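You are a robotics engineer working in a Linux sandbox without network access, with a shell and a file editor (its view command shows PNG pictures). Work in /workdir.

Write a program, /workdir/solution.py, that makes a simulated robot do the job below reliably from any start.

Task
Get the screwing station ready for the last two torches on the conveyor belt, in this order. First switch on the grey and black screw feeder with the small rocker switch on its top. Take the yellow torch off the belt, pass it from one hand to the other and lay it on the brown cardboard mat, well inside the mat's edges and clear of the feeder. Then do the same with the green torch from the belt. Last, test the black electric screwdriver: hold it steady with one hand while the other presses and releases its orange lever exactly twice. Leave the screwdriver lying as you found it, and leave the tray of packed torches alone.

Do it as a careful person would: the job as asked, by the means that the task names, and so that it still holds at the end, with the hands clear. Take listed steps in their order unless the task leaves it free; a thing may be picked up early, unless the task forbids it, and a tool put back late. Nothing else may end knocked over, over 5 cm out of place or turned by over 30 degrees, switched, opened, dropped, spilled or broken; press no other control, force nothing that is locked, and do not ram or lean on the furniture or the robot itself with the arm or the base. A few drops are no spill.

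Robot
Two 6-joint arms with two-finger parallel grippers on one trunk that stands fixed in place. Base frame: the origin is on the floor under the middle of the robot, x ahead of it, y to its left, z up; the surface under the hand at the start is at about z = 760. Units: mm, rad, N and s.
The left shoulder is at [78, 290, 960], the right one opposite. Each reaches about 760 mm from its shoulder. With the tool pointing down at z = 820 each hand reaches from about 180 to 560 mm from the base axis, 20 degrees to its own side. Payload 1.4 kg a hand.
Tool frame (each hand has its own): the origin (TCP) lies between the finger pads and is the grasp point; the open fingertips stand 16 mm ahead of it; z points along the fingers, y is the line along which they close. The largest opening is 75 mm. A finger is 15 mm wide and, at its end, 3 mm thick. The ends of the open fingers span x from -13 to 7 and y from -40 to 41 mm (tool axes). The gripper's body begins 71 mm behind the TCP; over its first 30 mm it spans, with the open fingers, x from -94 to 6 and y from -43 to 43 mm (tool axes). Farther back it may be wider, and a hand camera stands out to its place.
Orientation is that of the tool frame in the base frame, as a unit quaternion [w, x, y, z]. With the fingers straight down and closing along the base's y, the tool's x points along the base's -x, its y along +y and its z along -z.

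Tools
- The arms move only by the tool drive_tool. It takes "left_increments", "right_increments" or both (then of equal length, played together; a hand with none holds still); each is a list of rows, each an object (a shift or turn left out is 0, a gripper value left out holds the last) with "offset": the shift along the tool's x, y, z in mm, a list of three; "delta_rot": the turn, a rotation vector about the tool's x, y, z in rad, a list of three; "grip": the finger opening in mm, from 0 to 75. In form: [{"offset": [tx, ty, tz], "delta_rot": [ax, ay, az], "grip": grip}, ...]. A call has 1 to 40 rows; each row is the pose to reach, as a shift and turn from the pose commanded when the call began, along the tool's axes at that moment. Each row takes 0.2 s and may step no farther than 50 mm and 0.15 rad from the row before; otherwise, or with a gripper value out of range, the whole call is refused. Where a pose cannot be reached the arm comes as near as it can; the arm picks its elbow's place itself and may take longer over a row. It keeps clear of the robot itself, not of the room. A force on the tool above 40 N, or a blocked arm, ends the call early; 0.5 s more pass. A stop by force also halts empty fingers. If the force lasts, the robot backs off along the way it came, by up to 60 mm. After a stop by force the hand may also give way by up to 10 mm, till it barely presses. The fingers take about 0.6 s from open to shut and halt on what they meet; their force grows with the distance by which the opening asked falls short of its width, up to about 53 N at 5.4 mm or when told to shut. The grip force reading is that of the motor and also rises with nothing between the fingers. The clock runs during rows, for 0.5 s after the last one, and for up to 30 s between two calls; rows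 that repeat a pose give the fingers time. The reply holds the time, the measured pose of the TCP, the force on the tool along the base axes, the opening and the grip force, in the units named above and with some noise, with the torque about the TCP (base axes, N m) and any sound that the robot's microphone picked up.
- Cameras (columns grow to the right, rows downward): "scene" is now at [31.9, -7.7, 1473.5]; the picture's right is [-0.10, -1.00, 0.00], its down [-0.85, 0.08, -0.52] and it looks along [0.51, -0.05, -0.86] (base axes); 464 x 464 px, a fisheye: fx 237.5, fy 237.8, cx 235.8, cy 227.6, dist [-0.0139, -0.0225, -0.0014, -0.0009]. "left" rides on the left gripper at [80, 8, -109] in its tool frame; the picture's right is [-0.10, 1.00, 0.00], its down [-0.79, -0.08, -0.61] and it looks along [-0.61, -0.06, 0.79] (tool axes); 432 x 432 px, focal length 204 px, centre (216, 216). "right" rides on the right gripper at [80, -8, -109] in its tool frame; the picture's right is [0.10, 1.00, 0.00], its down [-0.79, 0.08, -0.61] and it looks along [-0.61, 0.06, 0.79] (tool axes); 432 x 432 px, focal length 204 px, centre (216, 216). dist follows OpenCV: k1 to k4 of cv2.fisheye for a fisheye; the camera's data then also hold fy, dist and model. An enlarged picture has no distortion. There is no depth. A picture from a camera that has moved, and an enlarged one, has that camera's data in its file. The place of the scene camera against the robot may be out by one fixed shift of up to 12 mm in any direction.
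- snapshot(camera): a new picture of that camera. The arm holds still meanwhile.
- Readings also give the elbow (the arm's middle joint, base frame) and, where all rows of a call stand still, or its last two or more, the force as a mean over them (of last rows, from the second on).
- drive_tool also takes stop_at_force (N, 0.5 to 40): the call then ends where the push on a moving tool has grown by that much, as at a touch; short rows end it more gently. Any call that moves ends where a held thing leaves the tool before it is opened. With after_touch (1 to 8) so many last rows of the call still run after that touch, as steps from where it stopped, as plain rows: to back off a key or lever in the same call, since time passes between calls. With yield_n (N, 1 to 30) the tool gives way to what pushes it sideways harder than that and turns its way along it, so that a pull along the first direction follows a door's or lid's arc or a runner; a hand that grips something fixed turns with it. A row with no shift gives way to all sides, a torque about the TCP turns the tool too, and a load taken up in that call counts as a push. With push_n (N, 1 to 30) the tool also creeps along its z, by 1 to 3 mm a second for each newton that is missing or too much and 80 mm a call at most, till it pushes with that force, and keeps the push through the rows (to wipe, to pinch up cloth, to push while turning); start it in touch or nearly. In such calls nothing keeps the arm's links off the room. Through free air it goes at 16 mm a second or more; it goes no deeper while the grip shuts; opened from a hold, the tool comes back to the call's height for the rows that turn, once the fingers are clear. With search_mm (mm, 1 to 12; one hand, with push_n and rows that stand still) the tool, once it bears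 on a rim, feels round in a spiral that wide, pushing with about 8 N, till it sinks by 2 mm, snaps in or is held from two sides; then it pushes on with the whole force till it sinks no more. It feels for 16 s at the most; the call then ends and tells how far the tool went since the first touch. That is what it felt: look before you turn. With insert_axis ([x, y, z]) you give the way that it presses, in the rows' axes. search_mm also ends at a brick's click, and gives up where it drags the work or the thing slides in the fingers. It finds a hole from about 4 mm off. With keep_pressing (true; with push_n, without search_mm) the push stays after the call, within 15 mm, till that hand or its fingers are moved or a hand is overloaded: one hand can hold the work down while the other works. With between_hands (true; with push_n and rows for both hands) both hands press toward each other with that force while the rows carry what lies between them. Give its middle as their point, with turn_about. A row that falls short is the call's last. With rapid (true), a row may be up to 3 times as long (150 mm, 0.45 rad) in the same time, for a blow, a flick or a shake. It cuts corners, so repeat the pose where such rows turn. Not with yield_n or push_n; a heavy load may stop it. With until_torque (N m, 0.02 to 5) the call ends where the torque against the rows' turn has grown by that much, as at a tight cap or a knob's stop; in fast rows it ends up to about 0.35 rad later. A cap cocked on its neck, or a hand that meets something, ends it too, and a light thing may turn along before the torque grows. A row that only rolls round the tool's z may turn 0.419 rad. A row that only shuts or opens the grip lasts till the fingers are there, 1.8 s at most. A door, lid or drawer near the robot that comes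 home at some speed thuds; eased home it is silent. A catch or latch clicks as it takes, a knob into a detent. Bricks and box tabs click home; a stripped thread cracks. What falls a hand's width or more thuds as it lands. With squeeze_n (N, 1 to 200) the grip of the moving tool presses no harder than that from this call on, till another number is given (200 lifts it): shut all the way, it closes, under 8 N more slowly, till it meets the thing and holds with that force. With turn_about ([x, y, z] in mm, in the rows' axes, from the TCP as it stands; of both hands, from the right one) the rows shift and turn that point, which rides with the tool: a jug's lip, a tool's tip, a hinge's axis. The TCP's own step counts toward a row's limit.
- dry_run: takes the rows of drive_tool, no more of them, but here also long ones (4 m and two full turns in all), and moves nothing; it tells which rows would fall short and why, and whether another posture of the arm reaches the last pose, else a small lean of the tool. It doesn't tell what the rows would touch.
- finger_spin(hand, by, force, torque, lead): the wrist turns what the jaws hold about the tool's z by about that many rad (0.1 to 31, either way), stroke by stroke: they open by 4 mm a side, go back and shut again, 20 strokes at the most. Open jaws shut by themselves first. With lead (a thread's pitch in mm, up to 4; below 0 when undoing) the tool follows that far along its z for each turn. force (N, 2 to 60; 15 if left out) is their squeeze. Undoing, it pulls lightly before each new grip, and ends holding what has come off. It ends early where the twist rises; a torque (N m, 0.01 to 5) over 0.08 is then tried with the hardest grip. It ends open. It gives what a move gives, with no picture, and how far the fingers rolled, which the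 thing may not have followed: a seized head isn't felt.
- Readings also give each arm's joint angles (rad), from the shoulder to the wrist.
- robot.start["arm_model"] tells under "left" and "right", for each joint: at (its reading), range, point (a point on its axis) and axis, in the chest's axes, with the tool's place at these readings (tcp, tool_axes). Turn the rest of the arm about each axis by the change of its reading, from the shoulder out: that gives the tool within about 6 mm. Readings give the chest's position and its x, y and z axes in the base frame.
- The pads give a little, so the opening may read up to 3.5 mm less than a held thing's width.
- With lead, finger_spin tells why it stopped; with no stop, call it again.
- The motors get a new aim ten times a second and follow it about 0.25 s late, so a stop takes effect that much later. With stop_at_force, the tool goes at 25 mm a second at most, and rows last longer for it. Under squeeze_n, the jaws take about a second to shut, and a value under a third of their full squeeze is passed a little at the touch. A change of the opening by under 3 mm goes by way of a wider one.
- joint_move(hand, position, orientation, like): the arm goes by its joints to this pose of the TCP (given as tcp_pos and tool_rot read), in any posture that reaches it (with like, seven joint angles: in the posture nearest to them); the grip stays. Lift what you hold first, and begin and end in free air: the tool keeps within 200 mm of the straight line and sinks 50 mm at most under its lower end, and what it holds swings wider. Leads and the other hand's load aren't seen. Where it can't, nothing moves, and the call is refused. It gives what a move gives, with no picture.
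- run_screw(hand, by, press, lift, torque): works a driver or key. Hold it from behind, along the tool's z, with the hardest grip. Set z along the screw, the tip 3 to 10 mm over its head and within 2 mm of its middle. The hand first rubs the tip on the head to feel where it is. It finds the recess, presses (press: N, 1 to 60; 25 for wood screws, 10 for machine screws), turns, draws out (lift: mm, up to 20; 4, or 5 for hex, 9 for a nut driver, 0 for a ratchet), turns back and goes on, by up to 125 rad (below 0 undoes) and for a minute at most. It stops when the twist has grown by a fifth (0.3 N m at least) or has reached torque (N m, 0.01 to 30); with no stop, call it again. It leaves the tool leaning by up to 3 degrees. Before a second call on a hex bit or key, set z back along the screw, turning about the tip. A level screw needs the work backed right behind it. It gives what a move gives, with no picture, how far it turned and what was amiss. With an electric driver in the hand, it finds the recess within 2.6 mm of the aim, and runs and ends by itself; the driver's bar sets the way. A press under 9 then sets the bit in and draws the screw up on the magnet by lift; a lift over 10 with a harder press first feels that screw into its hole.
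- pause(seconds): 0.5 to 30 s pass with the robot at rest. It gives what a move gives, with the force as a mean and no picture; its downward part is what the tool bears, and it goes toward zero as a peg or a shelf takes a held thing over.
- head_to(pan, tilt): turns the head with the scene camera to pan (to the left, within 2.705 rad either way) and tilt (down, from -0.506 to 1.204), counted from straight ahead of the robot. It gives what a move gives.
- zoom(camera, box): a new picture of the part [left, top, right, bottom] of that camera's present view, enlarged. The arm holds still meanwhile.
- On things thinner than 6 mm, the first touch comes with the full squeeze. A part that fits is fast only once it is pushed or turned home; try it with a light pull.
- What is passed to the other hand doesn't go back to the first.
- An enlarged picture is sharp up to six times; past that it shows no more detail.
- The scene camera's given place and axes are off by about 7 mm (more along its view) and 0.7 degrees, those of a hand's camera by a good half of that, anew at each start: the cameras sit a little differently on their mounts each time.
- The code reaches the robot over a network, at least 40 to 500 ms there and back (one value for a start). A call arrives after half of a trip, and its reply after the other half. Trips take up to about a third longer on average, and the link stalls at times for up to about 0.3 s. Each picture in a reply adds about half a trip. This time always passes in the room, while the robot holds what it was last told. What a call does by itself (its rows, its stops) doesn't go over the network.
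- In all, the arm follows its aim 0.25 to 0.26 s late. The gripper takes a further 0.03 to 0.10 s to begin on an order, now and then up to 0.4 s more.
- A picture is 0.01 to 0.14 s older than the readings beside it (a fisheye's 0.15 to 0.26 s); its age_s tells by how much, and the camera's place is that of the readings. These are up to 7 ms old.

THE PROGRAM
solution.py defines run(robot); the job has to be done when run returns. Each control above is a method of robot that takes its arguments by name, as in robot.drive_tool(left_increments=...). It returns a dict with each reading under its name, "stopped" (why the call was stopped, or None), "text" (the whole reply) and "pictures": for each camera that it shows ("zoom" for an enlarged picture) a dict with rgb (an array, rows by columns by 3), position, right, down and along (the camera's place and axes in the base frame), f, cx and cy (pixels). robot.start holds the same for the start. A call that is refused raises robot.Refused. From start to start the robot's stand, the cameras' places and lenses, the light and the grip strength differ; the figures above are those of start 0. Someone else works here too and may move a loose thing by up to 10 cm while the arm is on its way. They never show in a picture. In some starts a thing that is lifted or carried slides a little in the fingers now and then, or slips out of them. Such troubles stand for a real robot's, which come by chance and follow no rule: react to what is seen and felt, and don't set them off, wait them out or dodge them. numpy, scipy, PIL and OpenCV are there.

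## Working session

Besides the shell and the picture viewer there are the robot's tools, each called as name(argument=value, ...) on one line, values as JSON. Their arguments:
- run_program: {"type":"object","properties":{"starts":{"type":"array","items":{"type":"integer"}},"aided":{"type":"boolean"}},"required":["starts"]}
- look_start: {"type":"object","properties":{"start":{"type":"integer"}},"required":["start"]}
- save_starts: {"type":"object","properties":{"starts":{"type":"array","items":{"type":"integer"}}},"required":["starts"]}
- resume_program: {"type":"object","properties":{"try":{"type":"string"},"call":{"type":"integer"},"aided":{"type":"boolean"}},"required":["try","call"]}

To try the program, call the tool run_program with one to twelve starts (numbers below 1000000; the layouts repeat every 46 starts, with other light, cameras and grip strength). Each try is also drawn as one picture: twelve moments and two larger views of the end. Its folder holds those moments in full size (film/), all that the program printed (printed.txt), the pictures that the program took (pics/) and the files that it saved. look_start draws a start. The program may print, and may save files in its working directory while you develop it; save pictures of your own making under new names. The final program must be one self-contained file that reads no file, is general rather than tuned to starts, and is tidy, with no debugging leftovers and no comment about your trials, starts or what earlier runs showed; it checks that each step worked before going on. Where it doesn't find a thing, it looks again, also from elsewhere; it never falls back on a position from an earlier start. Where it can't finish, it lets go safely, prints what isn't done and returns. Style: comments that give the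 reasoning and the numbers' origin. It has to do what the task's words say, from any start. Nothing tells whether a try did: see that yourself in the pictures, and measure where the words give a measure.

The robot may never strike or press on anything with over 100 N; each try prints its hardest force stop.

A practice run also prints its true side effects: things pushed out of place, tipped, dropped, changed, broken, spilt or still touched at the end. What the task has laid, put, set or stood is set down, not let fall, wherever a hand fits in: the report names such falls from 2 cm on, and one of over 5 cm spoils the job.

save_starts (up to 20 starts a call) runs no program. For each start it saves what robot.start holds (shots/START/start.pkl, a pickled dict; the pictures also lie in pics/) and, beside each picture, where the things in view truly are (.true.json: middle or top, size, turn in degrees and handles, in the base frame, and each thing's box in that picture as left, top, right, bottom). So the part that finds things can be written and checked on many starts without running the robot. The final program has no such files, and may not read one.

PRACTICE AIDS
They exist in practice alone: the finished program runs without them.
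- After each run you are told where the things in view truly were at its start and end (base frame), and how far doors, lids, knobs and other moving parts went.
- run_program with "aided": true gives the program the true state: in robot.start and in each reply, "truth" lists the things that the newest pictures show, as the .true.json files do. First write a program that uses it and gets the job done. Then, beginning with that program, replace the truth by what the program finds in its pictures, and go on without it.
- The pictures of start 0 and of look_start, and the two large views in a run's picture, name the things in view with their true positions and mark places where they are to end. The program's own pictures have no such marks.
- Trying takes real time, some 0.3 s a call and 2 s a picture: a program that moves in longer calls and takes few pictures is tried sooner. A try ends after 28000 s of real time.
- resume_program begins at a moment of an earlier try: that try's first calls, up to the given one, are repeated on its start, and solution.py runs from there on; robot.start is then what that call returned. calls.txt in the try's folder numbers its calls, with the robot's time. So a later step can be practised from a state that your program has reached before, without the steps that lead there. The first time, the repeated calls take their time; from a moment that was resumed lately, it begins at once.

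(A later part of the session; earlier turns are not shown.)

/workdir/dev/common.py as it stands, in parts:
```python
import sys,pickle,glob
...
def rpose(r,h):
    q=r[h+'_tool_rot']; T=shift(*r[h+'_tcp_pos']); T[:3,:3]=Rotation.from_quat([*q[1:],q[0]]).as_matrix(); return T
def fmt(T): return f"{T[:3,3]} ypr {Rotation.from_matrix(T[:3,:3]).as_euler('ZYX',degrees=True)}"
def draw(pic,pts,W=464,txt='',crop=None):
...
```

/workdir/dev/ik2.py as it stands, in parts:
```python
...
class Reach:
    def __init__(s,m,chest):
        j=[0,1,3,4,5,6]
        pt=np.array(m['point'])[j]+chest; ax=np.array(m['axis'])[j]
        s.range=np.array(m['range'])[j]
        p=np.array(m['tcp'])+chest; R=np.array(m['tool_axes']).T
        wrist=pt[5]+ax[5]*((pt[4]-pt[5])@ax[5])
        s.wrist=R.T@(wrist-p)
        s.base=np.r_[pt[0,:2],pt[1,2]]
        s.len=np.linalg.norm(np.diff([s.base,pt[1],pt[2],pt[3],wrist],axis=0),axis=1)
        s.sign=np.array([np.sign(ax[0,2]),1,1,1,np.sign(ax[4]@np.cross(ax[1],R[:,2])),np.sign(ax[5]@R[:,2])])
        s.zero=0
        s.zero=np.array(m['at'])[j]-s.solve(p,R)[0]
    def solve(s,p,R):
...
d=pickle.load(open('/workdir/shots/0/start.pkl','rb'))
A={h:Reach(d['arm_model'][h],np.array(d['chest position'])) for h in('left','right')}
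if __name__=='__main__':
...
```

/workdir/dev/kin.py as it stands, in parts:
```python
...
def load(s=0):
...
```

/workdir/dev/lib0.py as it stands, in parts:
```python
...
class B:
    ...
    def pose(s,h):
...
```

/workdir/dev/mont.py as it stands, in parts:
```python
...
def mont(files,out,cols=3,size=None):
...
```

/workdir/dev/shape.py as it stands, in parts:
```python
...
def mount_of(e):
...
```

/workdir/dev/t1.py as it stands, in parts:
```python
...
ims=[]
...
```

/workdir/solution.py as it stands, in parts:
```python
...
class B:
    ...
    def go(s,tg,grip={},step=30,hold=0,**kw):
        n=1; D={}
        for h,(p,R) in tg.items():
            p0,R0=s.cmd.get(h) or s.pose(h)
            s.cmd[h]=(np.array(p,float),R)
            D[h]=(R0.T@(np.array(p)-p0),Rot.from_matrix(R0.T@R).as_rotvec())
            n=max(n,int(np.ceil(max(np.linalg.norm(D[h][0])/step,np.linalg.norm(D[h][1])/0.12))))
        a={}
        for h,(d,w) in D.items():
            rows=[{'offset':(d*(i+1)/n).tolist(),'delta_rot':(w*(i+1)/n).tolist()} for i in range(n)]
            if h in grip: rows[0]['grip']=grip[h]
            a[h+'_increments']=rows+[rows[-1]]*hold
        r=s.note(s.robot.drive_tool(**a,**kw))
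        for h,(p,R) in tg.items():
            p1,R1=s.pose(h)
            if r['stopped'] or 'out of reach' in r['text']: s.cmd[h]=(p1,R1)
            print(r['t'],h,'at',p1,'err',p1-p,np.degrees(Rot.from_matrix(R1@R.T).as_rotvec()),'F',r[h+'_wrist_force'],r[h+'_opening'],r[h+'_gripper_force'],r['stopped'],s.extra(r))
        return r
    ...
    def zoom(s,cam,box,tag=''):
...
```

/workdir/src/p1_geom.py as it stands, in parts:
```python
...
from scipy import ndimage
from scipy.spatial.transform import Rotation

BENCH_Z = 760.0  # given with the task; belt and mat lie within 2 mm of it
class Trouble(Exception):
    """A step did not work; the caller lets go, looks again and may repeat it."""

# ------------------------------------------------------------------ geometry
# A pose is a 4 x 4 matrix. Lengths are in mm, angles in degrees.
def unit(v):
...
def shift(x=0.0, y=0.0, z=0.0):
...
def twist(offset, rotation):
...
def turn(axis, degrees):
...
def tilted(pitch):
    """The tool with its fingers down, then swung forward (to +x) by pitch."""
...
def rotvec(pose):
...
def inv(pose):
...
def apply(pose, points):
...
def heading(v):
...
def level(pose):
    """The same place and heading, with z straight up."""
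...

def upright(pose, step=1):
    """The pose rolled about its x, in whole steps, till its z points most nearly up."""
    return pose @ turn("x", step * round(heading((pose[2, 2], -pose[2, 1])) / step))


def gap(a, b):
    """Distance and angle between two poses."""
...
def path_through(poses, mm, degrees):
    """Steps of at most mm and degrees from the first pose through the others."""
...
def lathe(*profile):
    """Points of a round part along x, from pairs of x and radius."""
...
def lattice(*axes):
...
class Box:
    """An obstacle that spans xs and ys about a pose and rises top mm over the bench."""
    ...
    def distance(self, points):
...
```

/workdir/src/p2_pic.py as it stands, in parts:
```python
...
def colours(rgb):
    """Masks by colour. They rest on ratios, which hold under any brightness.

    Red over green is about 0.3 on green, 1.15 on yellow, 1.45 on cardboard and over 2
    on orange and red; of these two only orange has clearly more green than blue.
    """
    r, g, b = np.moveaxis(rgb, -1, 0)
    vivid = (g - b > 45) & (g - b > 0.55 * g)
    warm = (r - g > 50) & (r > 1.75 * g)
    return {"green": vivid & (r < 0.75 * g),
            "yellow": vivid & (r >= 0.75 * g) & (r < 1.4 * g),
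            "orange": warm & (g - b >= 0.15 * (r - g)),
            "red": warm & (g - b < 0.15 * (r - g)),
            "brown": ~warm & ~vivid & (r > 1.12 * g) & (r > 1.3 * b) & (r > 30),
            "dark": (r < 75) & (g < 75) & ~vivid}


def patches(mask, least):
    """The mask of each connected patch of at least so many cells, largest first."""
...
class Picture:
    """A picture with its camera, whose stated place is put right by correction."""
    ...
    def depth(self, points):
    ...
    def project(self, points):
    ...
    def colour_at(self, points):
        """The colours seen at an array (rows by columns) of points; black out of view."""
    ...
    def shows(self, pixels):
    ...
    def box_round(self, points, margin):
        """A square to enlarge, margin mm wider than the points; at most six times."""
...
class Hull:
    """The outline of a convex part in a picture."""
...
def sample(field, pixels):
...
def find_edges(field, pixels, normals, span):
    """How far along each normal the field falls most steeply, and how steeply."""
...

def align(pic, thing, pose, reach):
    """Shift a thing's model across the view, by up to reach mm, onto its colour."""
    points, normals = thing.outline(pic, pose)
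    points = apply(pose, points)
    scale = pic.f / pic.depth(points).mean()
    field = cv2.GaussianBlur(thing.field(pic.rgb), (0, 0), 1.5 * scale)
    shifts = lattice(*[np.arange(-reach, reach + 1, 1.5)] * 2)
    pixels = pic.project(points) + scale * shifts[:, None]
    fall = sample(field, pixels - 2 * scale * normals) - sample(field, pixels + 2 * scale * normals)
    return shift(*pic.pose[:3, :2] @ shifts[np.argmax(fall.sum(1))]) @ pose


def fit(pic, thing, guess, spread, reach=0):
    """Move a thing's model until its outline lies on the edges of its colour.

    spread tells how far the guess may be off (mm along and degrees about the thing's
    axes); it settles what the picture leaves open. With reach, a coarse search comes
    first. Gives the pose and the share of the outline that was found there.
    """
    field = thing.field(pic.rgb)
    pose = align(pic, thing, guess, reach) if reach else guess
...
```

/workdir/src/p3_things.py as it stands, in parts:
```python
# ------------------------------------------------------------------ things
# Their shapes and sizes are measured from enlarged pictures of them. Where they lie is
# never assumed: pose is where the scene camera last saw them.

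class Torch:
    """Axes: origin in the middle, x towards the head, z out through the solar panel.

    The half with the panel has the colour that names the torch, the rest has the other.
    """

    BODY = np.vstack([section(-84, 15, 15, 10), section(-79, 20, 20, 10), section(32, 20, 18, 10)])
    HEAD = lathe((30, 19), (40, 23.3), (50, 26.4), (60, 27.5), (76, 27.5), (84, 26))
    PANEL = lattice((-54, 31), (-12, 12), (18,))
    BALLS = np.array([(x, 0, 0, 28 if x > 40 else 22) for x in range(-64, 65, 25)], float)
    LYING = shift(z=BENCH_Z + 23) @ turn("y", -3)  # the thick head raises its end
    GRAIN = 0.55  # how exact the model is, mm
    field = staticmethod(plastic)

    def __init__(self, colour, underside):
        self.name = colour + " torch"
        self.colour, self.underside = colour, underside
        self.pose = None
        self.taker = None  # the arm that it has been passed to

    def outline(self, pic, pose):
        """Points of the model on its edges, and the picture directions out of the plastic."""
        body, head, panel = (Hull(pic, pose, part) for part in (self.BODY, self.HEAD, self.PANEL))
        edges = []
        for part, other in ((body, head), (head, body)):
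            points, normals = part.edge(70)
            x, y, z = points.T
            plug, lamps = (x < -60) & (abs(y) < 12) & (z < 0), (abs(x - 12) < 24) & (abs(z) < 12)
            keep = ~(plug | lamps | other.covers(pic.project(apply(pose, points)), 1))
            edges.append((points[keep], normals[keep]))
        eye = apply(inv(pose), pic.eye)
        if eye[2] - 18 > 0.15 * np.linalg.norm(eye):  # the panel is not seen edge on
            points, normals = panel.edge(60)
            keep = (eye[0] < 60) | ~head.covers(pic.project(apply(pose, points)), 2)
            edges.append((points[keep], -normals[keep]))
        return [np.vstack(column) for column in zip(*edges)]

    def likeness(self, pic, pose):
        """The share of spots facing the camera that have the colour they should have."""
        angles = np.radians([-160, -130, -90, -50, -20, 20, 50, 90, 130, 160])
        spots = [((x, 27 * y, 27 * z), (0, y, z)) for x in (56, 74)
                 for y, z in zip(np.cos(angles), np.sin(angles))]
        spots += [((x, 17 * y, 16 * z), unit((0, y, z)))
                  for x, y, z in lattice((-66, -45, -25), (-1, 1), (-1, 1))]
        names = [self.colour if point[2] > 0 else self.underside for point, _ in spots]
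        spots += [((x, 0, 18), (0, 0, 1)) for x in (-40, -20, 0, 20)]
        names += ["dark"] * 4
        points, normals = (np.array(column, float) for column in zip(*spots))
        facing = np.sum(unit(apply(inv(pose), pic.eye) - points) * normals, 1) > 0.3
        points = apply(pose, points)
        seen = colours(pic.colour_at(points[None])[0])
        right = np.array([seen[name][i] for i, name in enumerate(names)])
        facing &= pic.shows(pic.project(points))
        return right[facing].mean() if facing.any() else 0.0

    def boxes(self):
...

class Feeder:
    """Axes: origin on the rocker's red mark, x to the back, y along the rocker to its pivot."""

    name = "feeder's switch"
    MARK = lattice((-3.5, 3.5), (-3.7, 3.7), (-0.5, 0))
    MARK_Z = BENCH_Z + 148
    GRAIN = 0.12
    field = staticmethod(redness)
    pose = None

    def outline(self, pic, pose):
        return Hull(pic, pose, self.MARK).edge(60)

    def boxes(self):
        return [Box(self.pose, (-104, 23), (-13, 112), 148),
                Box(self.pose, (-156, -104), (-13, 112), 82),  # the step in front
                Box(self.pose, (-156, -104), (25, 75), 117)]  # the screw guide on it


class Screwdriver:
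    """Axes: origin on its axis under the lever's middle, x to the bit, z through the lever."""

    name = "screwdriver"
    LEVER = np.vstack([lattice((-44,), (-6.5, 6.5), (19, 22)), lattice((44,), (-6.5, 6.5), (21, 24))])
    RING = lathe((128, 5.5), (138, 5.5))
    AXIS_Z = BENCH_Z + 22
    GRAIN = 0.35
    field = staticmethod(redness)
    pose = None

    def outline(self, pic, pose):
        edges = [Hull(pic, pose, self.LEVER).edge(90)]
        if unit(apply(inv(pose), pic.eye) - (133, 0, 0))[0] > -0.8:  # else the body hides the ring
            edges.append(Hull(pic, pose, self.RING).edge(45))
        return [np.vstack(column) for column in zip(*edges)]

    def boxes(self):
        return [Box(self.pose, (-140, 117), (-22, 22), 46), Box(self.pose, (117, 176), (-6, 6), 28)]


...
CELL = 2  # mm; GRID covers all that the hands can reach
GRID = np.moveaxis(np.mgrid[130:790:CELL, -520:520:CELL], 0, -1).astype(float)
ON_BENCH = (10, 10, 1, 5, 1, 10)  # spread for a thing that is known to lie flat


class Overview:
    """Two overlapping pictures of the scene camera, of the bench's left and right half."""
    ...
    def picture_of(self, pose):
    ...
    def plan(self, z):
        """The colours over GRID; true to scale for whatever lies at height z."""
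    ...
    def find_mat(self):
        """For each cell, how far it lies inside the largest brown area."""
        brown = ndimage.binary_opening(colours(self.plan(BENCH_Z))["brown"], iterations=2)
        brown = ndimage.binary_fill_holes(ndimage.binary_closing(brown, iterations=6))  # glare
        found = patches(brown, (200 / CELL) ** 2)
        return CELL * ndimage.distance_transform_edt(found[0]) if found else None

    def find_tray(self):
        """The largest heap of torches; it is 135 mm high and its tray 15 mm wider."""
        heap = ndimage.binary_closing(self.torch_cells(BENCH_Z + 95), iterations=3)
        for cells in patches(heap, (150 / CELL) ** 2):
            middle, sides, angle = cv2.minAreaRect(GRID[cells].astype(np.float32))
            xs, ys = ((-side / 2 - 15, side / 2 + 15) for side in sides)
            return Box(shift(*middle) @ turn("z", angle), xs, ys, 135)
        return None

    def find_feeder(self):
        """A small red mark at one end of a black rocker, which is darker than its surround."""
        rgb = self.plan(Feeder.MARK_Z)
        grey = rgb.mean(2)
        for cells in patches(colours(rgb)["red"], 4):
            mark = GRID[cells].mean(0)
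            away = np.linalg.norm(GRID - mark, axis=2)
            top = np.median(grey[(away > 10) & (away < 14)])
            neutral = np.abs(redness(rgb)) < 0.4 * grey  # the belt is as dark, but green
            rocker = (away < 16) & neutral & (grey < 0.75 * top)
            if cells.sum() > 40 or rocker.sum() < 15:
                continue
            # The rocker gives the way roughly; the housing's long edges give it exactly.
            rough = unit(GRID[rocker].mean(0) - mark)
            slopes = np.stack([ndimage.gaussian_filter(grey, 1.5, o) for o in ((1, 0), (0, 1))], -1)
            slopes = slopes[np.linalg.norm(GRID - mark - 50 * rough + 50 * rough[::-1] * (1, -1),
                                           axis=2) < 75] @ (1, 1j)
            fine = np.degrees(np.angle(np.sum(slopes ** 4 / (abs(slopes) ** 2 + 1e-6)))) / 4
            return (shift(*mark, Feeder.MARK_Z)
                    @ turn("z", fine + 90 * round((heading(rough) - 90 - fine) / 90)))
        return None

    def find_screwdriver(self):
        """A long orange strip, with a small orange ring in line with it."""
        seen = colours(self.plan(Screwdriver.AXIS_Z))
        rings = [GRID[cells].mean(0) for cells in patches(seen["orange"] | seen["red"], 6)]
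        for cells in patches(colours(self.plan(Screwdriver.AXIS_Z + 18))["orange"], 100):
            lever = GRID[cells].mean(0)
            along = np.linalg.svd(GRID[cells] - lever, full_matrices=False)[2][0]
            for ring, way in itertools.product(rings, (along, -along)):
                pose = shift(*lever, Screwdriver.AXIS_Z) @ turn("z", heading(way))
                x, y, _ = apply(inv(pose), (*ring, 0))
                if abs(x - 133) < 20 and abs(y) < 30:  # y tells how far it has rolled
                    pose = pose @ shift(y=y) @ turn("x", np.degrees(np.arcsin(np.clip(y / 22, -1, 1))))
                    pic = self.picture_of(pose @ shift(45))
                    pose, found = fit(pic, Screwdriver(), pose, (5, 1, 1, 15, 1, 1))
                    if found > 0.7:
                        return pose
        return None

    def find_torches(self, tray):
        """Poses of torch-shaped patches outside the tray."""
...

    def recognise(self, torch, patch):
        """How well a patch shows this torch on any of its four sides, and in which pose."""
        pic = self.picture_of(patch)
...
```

View /workdir/pics/m1.png

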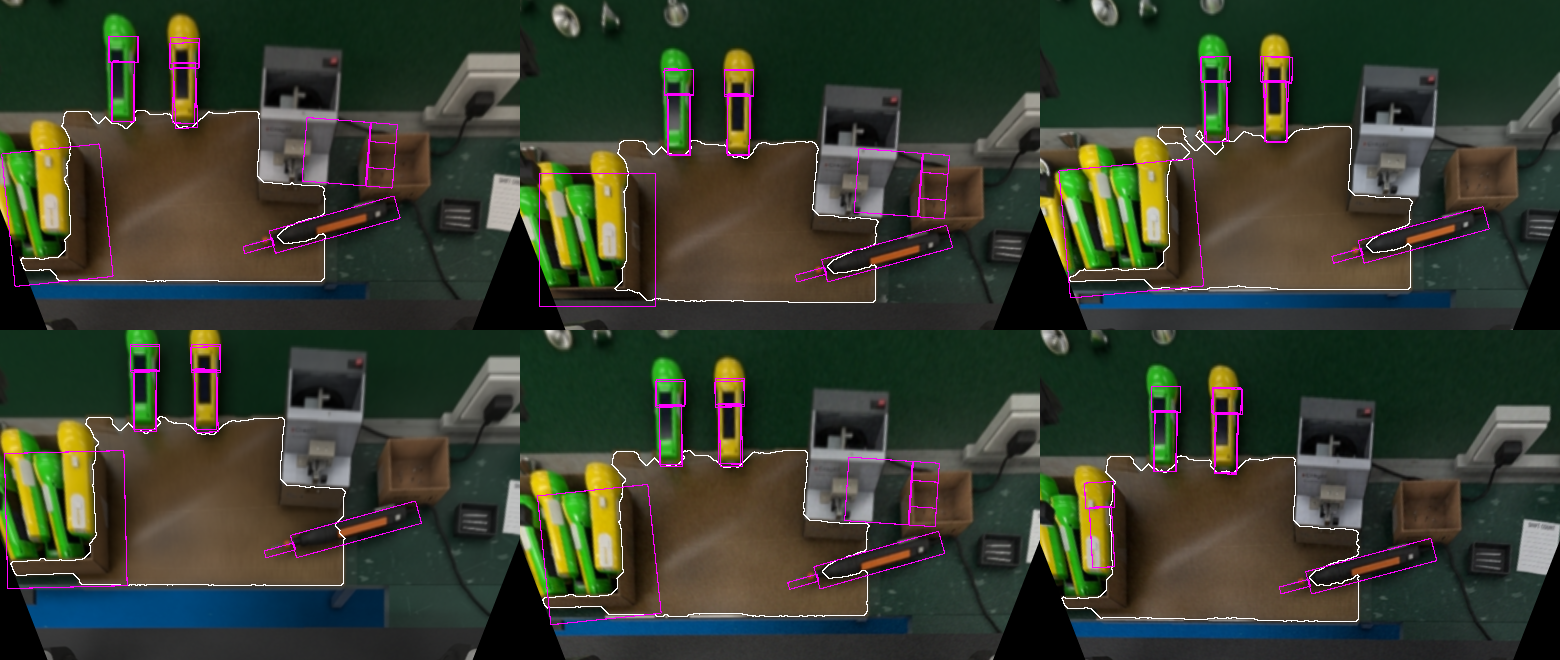

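```bash
cd /workdir && python3 - <<'E'
import re
p='src/p2_pic.py'; s=open(p).read()
s=s.replace('''            "orange": warm & (g - b >= 0.15 * (r - g)),
            "red": warm & (g - b < 0.15 * (r - g)),
''','''            "orange": warm & (g - b >= 0.15 * (r - g)),
            "red": (r - g > 25) & (r > 1.35 * g) & (g - b < 0.15 * (r - g)),
''')
open(p,'w').write(s)
p='src/p3_things.py'; s=open(p).read()
a=s.index('    def find_feeder'); b=s.index('    def find_screwdriver')
s=s[:a]+'''    def find_feeder(self):
        """A small red mark in the corner of a grey top, whose edges give the heading."""
        rgb = self.plan(Feeder.MARK_Z)
        grey = np.ptp(rgb, axis=2) < 8 + 0.25 * rgb.max(2)
        slopes = sum(k * ndimage.gaussian_filter(rgb.mean(2), 1.5, order)
                     for k, order in ((1, (1, 0)), (1j, (0, 1))))
        options = []
        for cells in patches(colours(rgb)["red"], 4):
            mark = GRID[cells].mean(0)
            near = slopes[grey & (np.linalg.norm(GRID - mark, axis=2) < 120)]
            # In the fourth power, edges at right angles to each other agree.
            edges = np.degrees(np.angle(np.sum(near ** 4 / (abs(near) ** 2 + 1e-6)))) / 4
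            for yaw in edges + np.arange(0, 360, 90):
                x, y = np.moveaxis((GRID - mark) @ turn("z", yaw)[:2, :2], 2, 0)
                top = (x > -100) & (x < 15) & (y > -8) & (y < 108)
                behind = (x > 35) & (x < 60) & (y > -8) & (y < 108)
                share = (grey[top].sum() - 2 * grey[behind].sum()) * CELL ** 2 / (115 * 116)
                options.append((share, shift(*mark, Feeder.MARK_Z) @ turn("z", yaw)))
        return best_of(options, 0.75)

'''+s[b:]
s=s.replace('''        spots += [((x, 0, 18), (0, 0, 1)) for x in (-40, -20, 0, 20)]
        names += ["dark"] * 4
''','''        spots += [((x, 0, 18 * z), (0, 0, z)) for z, x in lattice((1, -1), (-18, -12, -6, 0))]
        names += ["dark"] * 4 + [self.underside] * 4
''')
s=s.replace("patches(heap, (150 / CELL) ** 2)","patches(heap, (140 / CELL) ** 2)").replace("130:790","130:870")
open(p,'w').write(s)
p='src/p1_geom.py'; s=open(p).read()
s=s.replace('''# ------------------------------------------------------------------ geometry''','''def best_of(options, least):
    """Of pairs of score and choice the best choice; None if no score reaches least."""
    score, choice = max(options, key=lambda option: option[0], default=(least, None))
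    return choice if score >= least else None


# ------------------------------------------------------------------ geometry''')
open(p,'w').write(s)
E
python3 dev/t1.py | grep -v "^0\.[0-9]" | cut -c1-150 | head -30
cat > dev/dims.py <<'E'
# fit model sizes to edges over many views
from common import *
def fitdims(V,thing,setp,p,parts,prior=3.,its=10,free=(8,8,8,5,5,5),w6=.02,inner=None):
    p=np.array(p,float)
    for it in range(its):
        J=[];r=[]; setp(p); Q=[]
        for k,v in enumerate(V):
            pic=v[0]; setp(p); v[1],q=fit(pic,thing,v[1],v[2] if len(v)>2 else free); Q.append(q)
            P,N=thing.outline(pic,v[1]); uv=pic.project(apply(v[1],P)); g=max(.7,thing.GRAIN*pic.f/pic.depth(v[1][:3,3]))
            off,fall=find_edges(thing.field(pic.rgb),uv,N,5*g); ok=(fall>10)&pic.shows(uv); G=(uv+off[:,None]*N)[ok]; isp=inner(P[ok]) if inner else None
            def res(p,T):
                setp(p); d=[(G@H.normals.T-np.sum(H.pixels*H.normals,1)).max(1) for H in(Hull(pic,T,getattr(thing,x)) for x in parts)]
                return (np.where(isp,d[-1],np.min(d[:-1],0)) if inner else np.min(d,0))/g
            r0=res(p,v[1]); j=np.zeros((len(r0),len(p)+6*len(V)))
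            for a in range(len(p)): j[:,a]=(res(p+0.02*np.eye(len(p))[a],v[1])-r0)/0.02
            for a in range(6): d=np.eye(6)[a]*0.02; j[:,len(p)+6*k+a]=(res(p,v[1]@twist(d[:3],np.radians(d[3:])))-r0)/0.02
            w=1/(1+r0**2/2); J.append(j*w[:,None]); r.append(r0*w)
        J=np.vstack(J);r=np.hstack(r)
        d=np.linalg.solve(J.T@J+np.diag(np.r_[np.ones(len(p))*prior,np.hstack([1/np.square(v[2] if len(v)>2 else free) for v in V])]),-J.T@r); p+=d[:len(p)]
        for k,v in enumerate(V): e=d[len(p)+6*k:][:6]; v[1]=v[1]@twist(e[:3],np.radians(e[3:]))
    setp(p); print(np.round(p,2).tolist(),r.std(),np.round(Q,2).tolist())
    return p
if __name__=='__main__':
    from shape import mount_of
    f=Feeder(); d=Screwdriver(); VF=[];VD=[]; e_=1e-3
    for s in range(6):
        L=pickle.load(open(f'runs/007_start{s}/log.pkl','rb')); pic=Picture(L[-1]['pic']); o=Overview(pic,pic)
        VF.append([Picture(L[-3]['pic']),o.find_feeder()@turn('x',-12),(5,5,e_,e_,e_,3)])
        p=o.find_screwdriver(); VD.append([Picture(L[-2]['pic']),level(p)@turn('x',-36),(5,.3,.3,e_,.1,.1)])
    def sf(p): f.MARK=lattice((-p[0],p[0]),(-p[1],p[1]),(-p[2],0))
    L=pickle.load(open('runs/008_start4/log.pkl','rb')); mt={'left':mount_of(L[1]),'right':mount_of(L[2])}; L9=pickle.load(open('runs/009_start4/log.pkl','rb'))
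    def hp(e): return Picture(e['pic'],Picture(e['pic']).pose[:3,:3]@mt[e['tag'].split()[0]])
    fitdims(VF,f,sf,[3.5,3.7,.5],['MARK'],prior=[1,1,1000])
    for i,r in((4,-12),(6,12)):
        pic=hp(L[i]); T,q=fit(pic,f,shift(521,-161,908)@turn('z',-3.5)@turn('x',r),(15,15,15,10,4,4),20); print(fmt(T),q); VF.append([pic,T])
    def sd(p):
        d.LEVER=np.vstack([lattice((-p[0],),(-p[1],p[1]),(p[2]-p[4],p[2])),lattice((p[0],),(-p[1],p[1]),(p[3]-p[4],p[3]))]); d.RING=lathe((p[5],p[7]),(p[6],p[7]))
    for e in (L[26],L[27],L[29],L[30],L[31],L9[1],L9[2],L9[3],L9[16]):
        pic=hp(e); T,q=fit(pic,d,shift(326,-193,782)@turn('z',105)@turn('x',-36),(10,10,10,8,4,4),20); VD.append([pic,T])
    fitdims(VD,d,sd,[44,6.5,22,24,3,128,138,5.5],['LEVER','RING'],prior=1)
    for v in VD[6:]: print(fmt(v[1]))
    mont([draw(v[0],[apply(v[1],t.outline(v[0],v[1])[0])],310,str(k),1.3) for V,t in((VF[4:],f),(VD[4:12],d)) for k,v in enumerate(V)],'pics/m1.png',6)
E
python3 dev/dims.py
```

```text
0 M [385. 170. 762.] feeder [ 153.1 -288.4  146. ] ypr [-4.1  0.   0. ] driver [ -48.3 -309.3   19.8] ypr [105.7   0.1 -46.3]
    yellow torch 1.0 [233.  -21.3  21.5] ypr [ 2.1 -3.1 -1.3]
    green torch 0.67 [242.9 -19.9  22.3] ypr [ -1.1  -3.5 178.5]
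    yellow torch 0.73 [245.3 103.1  20.2] ypr [ -0.5  -3.5 177.2]
    green torch 1.0 [245.7 101.8  20.2] ypr [-0.7 -3.1  1.7]
1 M [335. 120. 762.] feeder [ 141. -302.  146.] ypr [-4.3  0.   0. ] driver [ -56.3 -324.2   19.8] ypr [105.4   0.2 -47.4]
    yellow torch 1.0 [227.7 -39.   21.8] ypr [-0.2 -3.4 -0.2]
    green torch 0.78 [230.1 -38.1  21.5] ypr [ -0.9  -2.7 177.7]
    yellow torch 0.67 [230.8  81.9  21.7] ypr [ -0.5  -2.9 177.8]
    green torch 1.0 [228.8  80.6  21.9] ypr [ 0.9 -3.2  1.7]
2 M [385.  70. 762.] feeder [ 124.6 -279.7  146. ] ypr [-3.5  0.   0. ] driver [ -68.9 -307.3   19.9] ypr [105.3   0.1 -40.9]
    yellow torch 0.94 [204.7 -24.9  21.6] ypr [-1.3 -3.  -2.9]
    green torch 0.78 [206.3 -21.2  21.6] ypr [  0.6  -3.  175. ]
    yellow torch 0.72 [206.6  97.9  21.5] ypr [ -0.1  -3.  176.4]
    green torch 1.0 [205.   96.6  21.6] ypr [ 1.4 -3.4  0. ]
3 M [435. 120. 762.] feeder [ 149.5 -278.1  146. ] ypr [-3.6  0.   0. ] driver [ -47.7 -301.9   19.8] ypr [105.4   0.1 -43.1]
    yellow torch 1.0 [234.9 -13.3  21.9] ypr [ 1.3 -3.5 -1. ]
    green torch 0.67 [239.8 -12.   21.8] ypr [ -0.5  -2.6 178.1]
    yellow torch 0.67 [239.5 109.   22. ] ypr [ -0.3  -3.2 177. ]
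    green torch 1.0 [236.1 108.1  22.1] ypr [ 0.6 -3.6  0.8]
4 M [385. 120. 762.] feeder [ 134.3 -282.7  146. ] ypr [-3.7  0.   0. ] driver [ -59.3 -308.6   19.8] ypr [105.9   0.1 -44.2]
    yellow torch 1.0 [216.1 -22.   21.6] ypr [ 1.8 -3.3 -2. ]
    green torch 0.78 [221.2 -20.6  21.6] ypr [ -0.4  -2.6 177.8]
    yellow torch 0.78 [219.7  98.   21.7] ypr [ -0.2  -2.9 178.3]
    green torch 1.0 [216.1  97.6  21.7] ypr [ 1.  -3.4  1.5]
5 M [385. 170. 762.] feeder [ 120.7 -278.3  146. ] ypr [-4.6  0.   0. ] driver [ -71.4 -302.3   19.9] ypr [105.    0.1 -43.5]
    yellow torch 0.94 [201.2 -25.   21.3] ypr [-1.6 -3.2 -0.2]
    green torch 0.78 [203.4 -23.1  21.5] ypr [ -1.   -3.4 175.9]
    yellow torch 0.56 [206.2  98.1  21.6] ypr [ -1.1  -3.  179.7]
    green torch 1.0 [205.5  97.1  21.6] ypr [-0.5 -3.2  2.6]
[2.72, 4.07, 0.5] 0.23736762419306243 [1.0, 1.0, 1.0, 1.0, 1.0, 1.0]
[ 529.2 -155.2  909.8] ypr [ -5.7  -3.9 -11.3] 1.0
[ 525.4 -156.   910.7] ypr [-5.3 -2.9 12.6] 1.0
[46.51, 6.0, 27.85, 29.4, 2.94, 128.3, 136.73, 5.6] 0.2994483806752994 [0.87, 0.87, 0.88, 0.87, 0.88, 0.87, 0.79, 0.7, 1.0, 1.0, 1.0, 1.0, 0.99, 0.96, 0.97]
[ 328.9 -181.8  768.4] ypr [103.9  -3.5 -35. ]
[ 331.7 -192.3  767.3] ypr [103.9  -3.5 -35. ]
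[ 323.  -203.5  782.1] ypr [103.9   2.  -34.6]
[ 324.2 -195.   779.6] ypr [105.1   0.6 -34. ]
[ 323.7 -190.8  777.1] ypr [106.   -0.2 -30.1]
[ 327.1 -189.   777.5] ypr [106.   -0.4 -35.3]
[ 326.5 -187.7  777.4] ypr [106.1  -0.5 -35. ]
[ 324.  -189.5  776.8] ypr [106.1  -0.3 -30.7]
[ 341.9 -181.5  778.6] ypr [109.2   0.1 -39.6]
```

View /workdir/pics/m1.png

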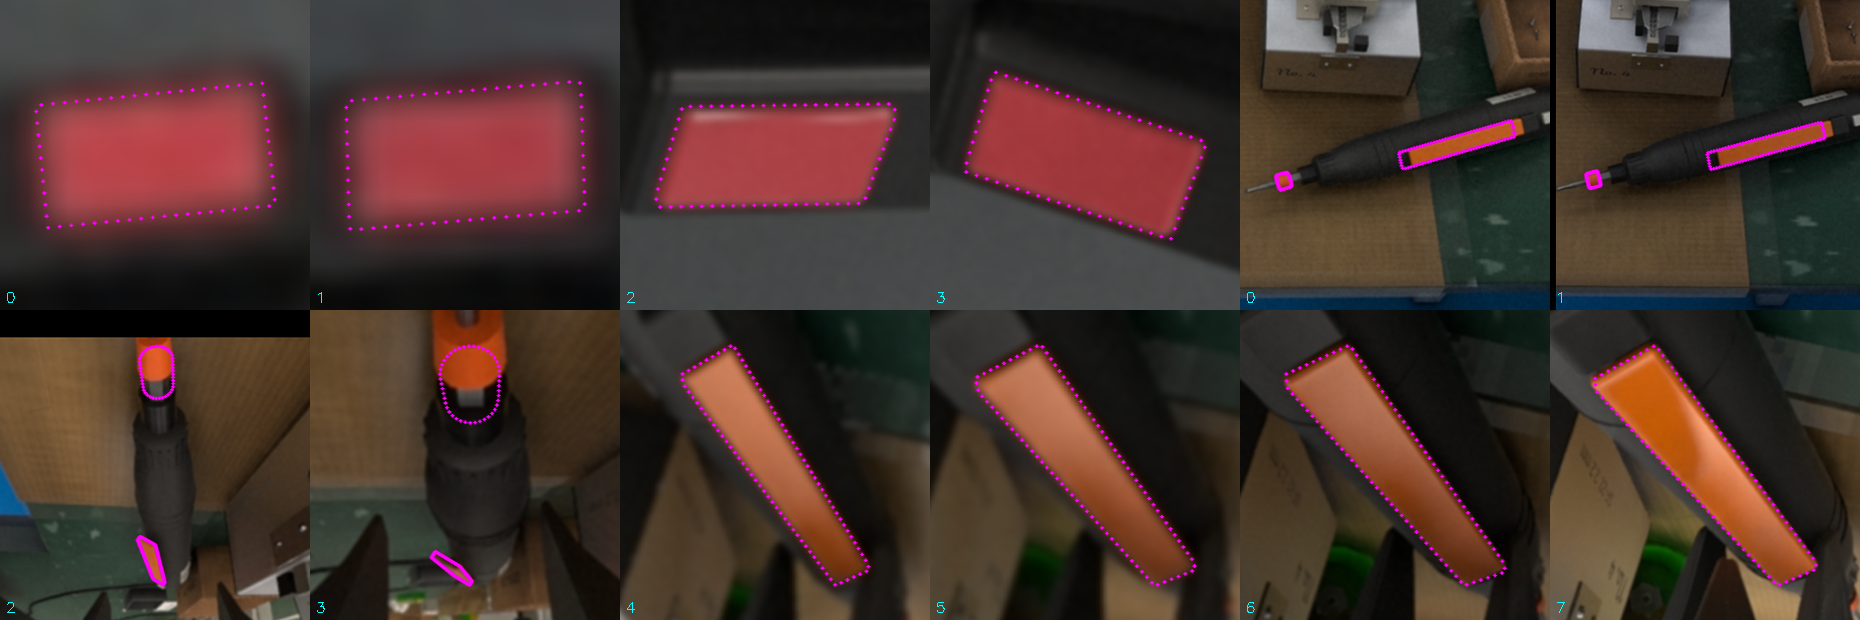

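```bash
cd /workdir && sed -i 's/\[44,6.5,22,24,3,128,138,5.5\]/[46,6,22,24,3,136,145,5.6]/' dev/dims.py && sed -i 's/lathe((128, 5.5), (138, 5.5))/lathe((136, 5.6), (145, 5.6))/; s/(-44,), (-6.5, 6.5)/(-46,), (-6, 6)/; s/(44,), (-6.5, 6.5)/(46,), (-6, 6)/; s/(133, 0, 0)/(140, 0, 0)/; s/x - 133/x - 140/; s/(-3.5, 3.5), (-3.7, 3.7)/(-2.7, 2.7), (-4, 4)/' src/p3_things.py && python3 dev/dims.py
```

```text
[2.72, 4.07, 0.5] 0.23736762419306243 [1.0, 1.0, 1.0, 1.0, 1.0, 1.0]
[ 529.2 -155.2  909.8] ypr [ -5.7  -3.9 -11.3] 1.0
[ 525.4 -156.   910.7] ypr [-5.3 -2.9 12.6] 1.0
[46.41, 6.01, 27.34, 29.02, 2.87, 136.16, 144.59, 5.64] 0.3024481745451607 [0.92, 0.96, 1.0, 1.0, 1.0, 1.0, 1.0, 0.7, 1.0, 1.0, 1.0, 1.0, 0.99, 0.94, 0.97]
[ 329.  -184.6  767.5] ypr [103.8  -3.3 -34.8]
[ 331.2 -171.1  772.8] ypr [102.8  -6.8 -43.7]
[ 322.8 -203.5  782.5] ypr [104.    2.  -34.7]
[ 324.  -195.1  780. ] ypr [105.1   0.6 -34. ]
[ 324.3 -190.1  777.6] ypr [106.1  -0.2 -31.9]
[ 326.8 -189.1  777.9] ypr [106.   -0.4 -35.3]
[ 326.3 -187.8  777.7] ypr [106.2  -0.5 -35.1]
[ 326.  -186.6  777.7] ypr [106.4  -0.5 -35.6]
[ 341.7 -181.6  779. ] ypr [109.2   0.  -39.9]
```

View /workdir/pics/m1.png

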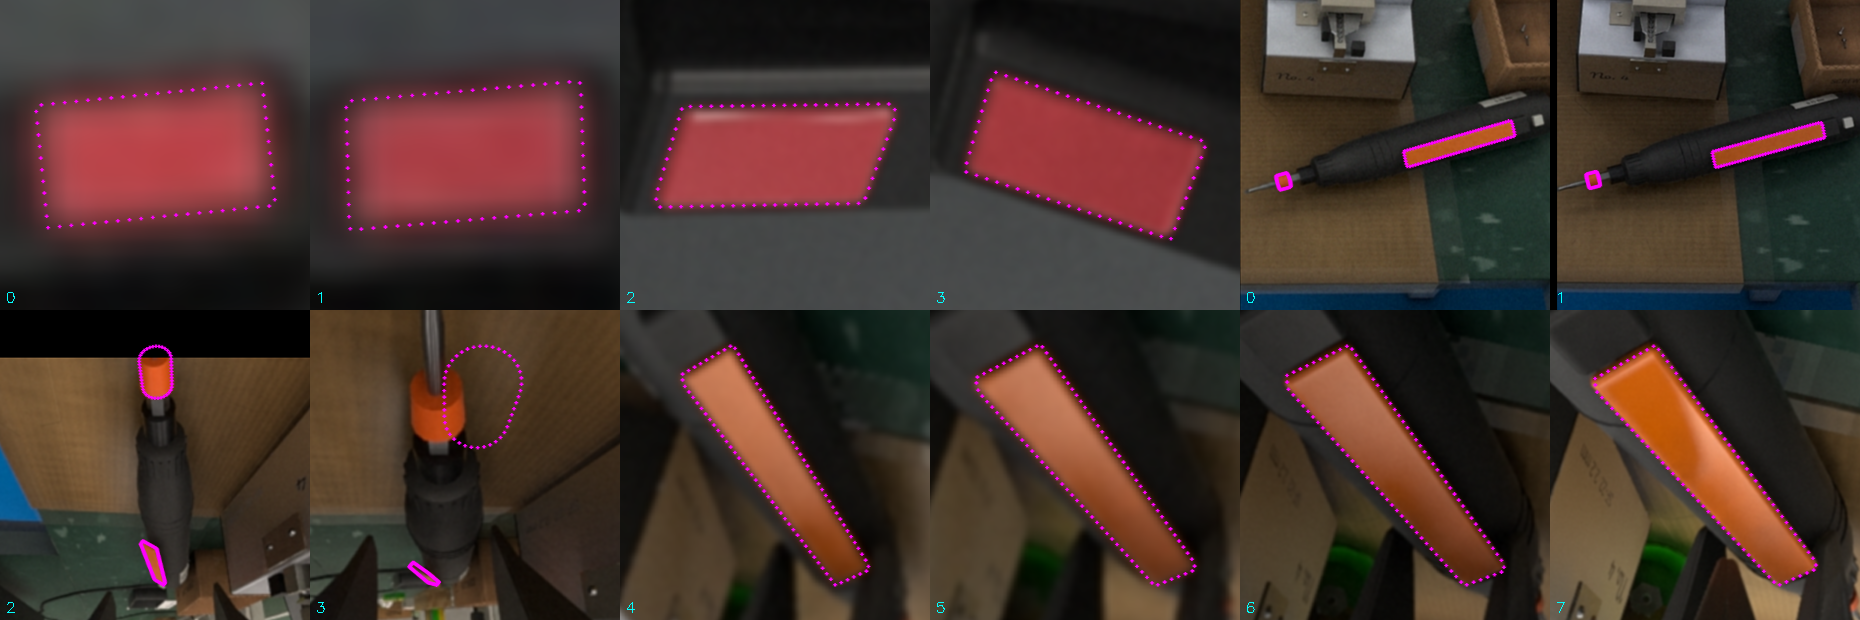

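```bash
cd /workdir && python3 - <<'E'
p='src/p2_pic.py'; s=open(p).read()
a=s.index('def align'); b=s.index('def fit(')
s=s[:a]+'''def align(pic, thing, pose, reach):
    """Shift a thing's model across the view, by up to reach mm, onto its colour."""
    points, normals = thing.outline(pic, pose)
    points = apply(pose, points)
    scales = pic.f / np.maximum(pic.depth(points), 40)[:, None]  # pixels to the mm
    field = cv2.GaussianBlur(thing.field(pic.rgb), (0, 0), 1.2 * np.median(scales))
    across = np.linalg.svd([points.mean(0) - pic.eye])[2][1:]
    shifts = lattice(*[np.arange(-reach, reach + 1, 1.5)] * 2) @ across
    pixels = pic.project(points + shifts[:, None])
    inside, outside = (sample(field, pixels + mm * scales * normals) for mm in (-2, 2))
    return shift(*shifts[np.argmax(np.sum(inside - outside, 1))]) @ pose


'''+s[b:]
open(p,'w').write(s)
p='src/p3_things.py'; s=open(p).read()
a=s.index('class Torch'); b=s.index('    BODY =')
s=s[:a]+'''class Torch:
    """Axes: origin in the middle, x towards the head, z out of the side that is uppermost.

    The model has its solar panel on top; roll turns it to the side that it lies on. The
    half with the panel has the colour that names the torch, the rest has the other.
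    """

'''+s[b:]
s=s.replace('''    def __init__(self, colour, underside):
        self.name = colour + " torch"
        self.colour, self.underside = colour, underside
''','''    def __init__(self, colour, roll=0):
        self.name = colour + " torch"
        self.colour = colour
        self.underside = "green" if colour == "yellow" else "yellow"
        self.roll = turn("x", roll)
''')
s=s.replace('''        body, head, panel = (Hull''','''        pose = pose @ self.roll
        body, head, panel = (Hull''')
s=s.replace('''            edges.append((points[keep], -normals[keep]))
        return [np.vstack(column) for column in zip(*edges)]''','''            edges.append((points[keep], -normals[keep]))
        points, normals = (np.vstack(column) for column in zip(*edges))
        return apply(self.roll, points), normals''')
s=s.replace('''        angles = np.radians([-160''','''        pose = pose @ self.roll
        angles = np.radians([-160''')
s=s.replace("(19, 22)","(20.5, 23.5)").replace("(21, 24)","(22.5, 25.5)")
a=s.index('    def recognise')
s=s[:a]+'''    def recognise(self, colour, patch, rolls):
        """The torch of that colour which a patch shows, lying on one of these sides."""
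        pic = self.picture_of(patch)
        options = []
        for roll in rolls:
            torch = Torch(colour, roll)
            torch.pose, _ = fit(pic, torch, patch, (10, 10, 1, 5, 1, 10))
            options.append((torch.likeness(pic, torch.pose), torch))
        return best_of(options, 0.7)


'''
s=s.replace("ON_BENCH = (10, 10, 1, 5, 1, 10)  # spread for a thing that is known to lie flat\n","")
open(p,'w').write(s)
p='src/p1_geom.py'; s=open(p).read()
a=s.index('def upright'); b=s.index('def gap')
s=s[:a]+'''def roll_to_top(pose):
    """The turn about a pose's x that makes its z point most nearly up."""
    return heading((pose[2, 2], -pose[2, 1]))


'''+s[b:]
open(p,'w').write(s)
E
cat > src/p4_arms.py <<'E'
# ------------------------------------------------------------------ arms

FINGERTIP = shift(5.5, 0, 15.5)  # the edge of the shut fingers that a tilted hand presses with


class Arm:
    """One arm: its moves, its camera, its reach and the room that it takes up.

    pose is where the tool is read to be and aim where it has been told to be; the soft
    joints leave up to a centimetre between them. Both include offset, which makes them
    agree with the scene camera, so that all planning can use that camera's positions.
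    """

    def __init__(self, robot, name):
        self.robot, self.name = robot, name
        self.side = 1 if name == "left" else -1
        self.offset = np.zeros(3)
        self.read(robot.start)
        self.aim = self.first_pose = self.pose
        self.first_view = Picture(robot.start["pictures"][name])
        self.mount = np.zeros(3)  # how far the camera sits from its stated place, tool axes
        self.load = None  # the torch in the fingers
        self.hold = None  # its pose in the tool's frame

        model, joints = robot.start["arm_model"][name], [0, 1, 3, 4, 5, 6]  # the third is fixed
        chest = np.array(robot.start["chest position"])
        points, axes = np.array(model["point"])[joints] + chest, np.array(model["axis"])[joints]
        tool = shift(*(model["tcp"] + chest))
        tool[:3, :3] = np.transpose(model["tool_axes"])
        wrist = points[5] + axes[5] * ((points[4] - points[5]) @ axes[5])
        self.wrist = apply(inv(tool), wrist)
        self.shoulder = np.r_[points[0, :2], points[1, 2]]
        self.links = np.linalg.norm(np.diff([self.shoulder, *points[1:4], wrist], axis=0), axis=1)
        senses = np.sign([axes[0, 2], 1, 1, 1, axes[4] @ np.cross(axes[1], tool[:3, 2]),
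                          axes[5] @ tool[:3, 2]])
        travel = (np.transpose(model["range"]) - model["at"])[:, joints]
        self.limits = np.sort(self.posture(tool)[0] + senses * travel, axis=0)

    def posture(self, pose):
        """Joint angles for a pose, the reach left over, and the elbow and forearm's end."""
        offset, upper, lower, last = self.links
        wrist = apply(pose, self.wrist) - self.shoulder - self.offset
        out, up, z = unit(wrist * (1, 1, 0)), np.array([0, 0, 1]), pose[:3, 2]
        side = np.array([-out[1], out[0], 0])
        dip = np.arctan2(-z[2], z @ out)
        x, y = wrist @ out - offset - last * np.cos(dip), wrist[2] + last * np.sin(dip)
        bend = np.arccos(np.clip((x * x + y * y - upper ** 2 - lower ** 2) / (2 * upper * lower), -1, 1))
        lift = np.arctan2(-y, x) - np.arctan2(lower * np.sin(bend), upper + lower * np.cos(bend))
        angles = [np.arctan2(out[1], out[0]), lift, bend, dip - lift - bend,
                  -np.arcsin(np.clip(z @ side, -1, 1)), np.arctan2(*side @ pose[:3, :2])]
        base = self.shoulder + self.offset + offset * out
        elbow = base + upper * (np.cos(lift) * out - np.sin(lift) * up)
        return np.array(angles), upper + lower - np.hypot(x, y), elbow, base + x * out + y * up

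    def slack(self, pose):
        """The reserve in mm at a pose; a degree to a joint's limit counts as 2 mm."""
        angles, spare, _, _ = self.posture(pose)
        return min(spare, 2 * np.degrees(np.min([angles - self.limits[0], self.limits[1] - angles])))

    def balls(self, pose, opening):
        """Spheres (x, y, z, radius) that fill hand and forearm, after the task's figures."""
        finger = np.array([(1, 2, 11, 5), (-2, 3, -4, 8), (-6, 4, -22, 11), (-28, 3, -32, 10),
                           (-8, 9, -50, 14), (-36, 7, -52, 14), (-62, 3, -56, 12)], float)
        finger[:, 1] += opening / 2
        body = [(x, y, -76, 17) for x, y in lattice((-78, -12), (-28, 0, 28))]
        body += [(-44, 0, -100, 40), (-44, 0, -135, 35), (*self.wrist, 40)]
        camera = [(86, 8 * self.side, -117, 18), (55, 0, -122, 14), (22, 0, -120, 16)]
        balls = np.vstack([finger, finger * (1, -1, 1, 1), body, camera])
        if self.load:
            balls = np.vstack([balls, np.c_[apply(self.hold, Torch.BALLS[:, :3]), Torch.BALLS[:, 3]]])
        forearm = np.linspace(*self.posture(pose)[2:], 6)
        return np.vstack([np.c_[apply(pose, balls[:, :3]), balls[:, 3]], np.c_[forearm, [40] * 6]])

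    def read(self, reply):
        w, *xyz = reply[self.name + "_tool_rot"]
        self.pose = shift(*(reply[self.name + "_tcp_pos"] + self.offset))
        self.pose[:3, :3] = Rotation.from_quat([*xyz, w]).as_matrix()
        self.opening = reply[self.name + "_opening"]
        self.force = np.array(reply[self.name + "_wrist_force"])
        self.clicked = any("click" in line for line in reply["text"].splitlines()
                           if line.startswith("heard"))

    def agree(self, seen, known):
        """Renew offset from one thing's pose by this hand and by the scene camera."""
        change = shift(*(known - seen)[:2, 3])
        self.offset = self.offset + change[:3, 3]
        self.pose, self.aim = change @ self.pose, change @ self.aim
        return change @ seen

    def drive(self, path, grip=None, **options):
        """Play a path of up to 40 poses, one to a row."""
        steps = [inv(self.aim) @ pose for pose in path]
        rows = [{"offset": step[:3, 3].tolist(), "delta_rot": rotvec(step).tolist()} for step in steps]
        if grip is not None:
            rows[0]["grip"] = grip
        try:
            reply = self.robot.drive_tool(**{self.name + "_increments": rows}, **options)
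        except self.robot.Refused as refusal:
            raise Trouble(f"a move was refused: {refusal}") from refusal
        self.read(reply)
        if reply["stopped"] or "out of reach" in reply["text"]:
            self.aim = min(path_through([self.aim, *path], 4, 1),
                           key=lambda pose: np.dot(gap(pose, self.pose), (1, 3)))
            if gap(self.aim, self.pose)[0] > 20:
                self.aim = self.pose
            raise Trouble(reply["stopped"] or f"the {self.name} hand could not reach")
        self.aim = path[-1]

    def move(self, *stops, speed=10, grip=None):
        """Go through poses in straight lines, speed mm to a row, and come to rest."""
        path = path_through([self.aim, *stops], speed, 2 + speed / 6) + [stops[-1]]
        for first in range(0, len(path), 40):
            self.drive(path[first:first + 40], grip if first == 0 else None)

    def settle(self, goal, tolerance):
        """Go to a pose, aiming past it by as much as the joints lag, but never hard."""
        for _ in range(4):
            lag = np.clip((self.aim - self.pose)[:3, 3], -22, 22)
            self.move(shift(*lag) @ goal)
            if gap(self.pose, goal)[0] < tolerance:
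                break

    def grip(self, opening, squeeze=200):
        self.drive([self.aim], opening, squeeze_n=squeeze)
        self.drive([self.aim] * 2)

    def look(self, points, margin):
        """An enlarged picture of these points from the hand's camera."""
        as_at_first = self.first_pose @ shift(*-self.mount) @ inv(self.pose)
        box = self.first_view.box_round(apply(as_at_first, points), margin)
        pic = Picture(self.robot.zoom(camera=self.name, box=box)["pictures"]["zoom"],
                      self.offset + self.pose[:3, :3] @ self.mount)
        finger = np.vstack([lattice((-4, 6), (0, 3.4), (16,)), lattice((-94, 6), (0, 22), (-56,))])
        pic.fingers = [Hull(pic, self.pose, (finger + (0, self.opening / 2, 0)) * (1, side, 1))
                       for side in (-1, 1)]
        return pic

    def calibrate(self):
        """Place the camera by its view of the open fingertips, dark against the room.

        Its stated place is off by several mm, which is more than the rocker is wide.
        """
        tips = lattice((6,), (-39.2, 39.2), (16,))
        pic = self.look(apply(self.pose, tips), 18)
        grey = pic.rgb.mean(2)
        backdrop = np.median(pic.colour_at(apply(self.pose, lattice((0,), range(-20, 21), (16,)))[None]))
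        fingers = [cells for cells in patches(grey < 0.6 * backdrop, 2000) if cells[-1].any()]
        if not fingers:
            return False
        rays = pic.rays(np.argwhere(np.any(fingers, 0))[:, ::-1]) @ self.pose[:3, :3]
        rays /= rays[:, 2:]
        eye = apply(inv(self.pose), pic.eye)
        across = []
        for tip in tips:
            near = rays[abs(rays[:, 1] - (tip - eye)[1] / (tip - eye)[2]) < 0.15]
            if len(near) < 500:
                return False
            end = near[:, 0].max()
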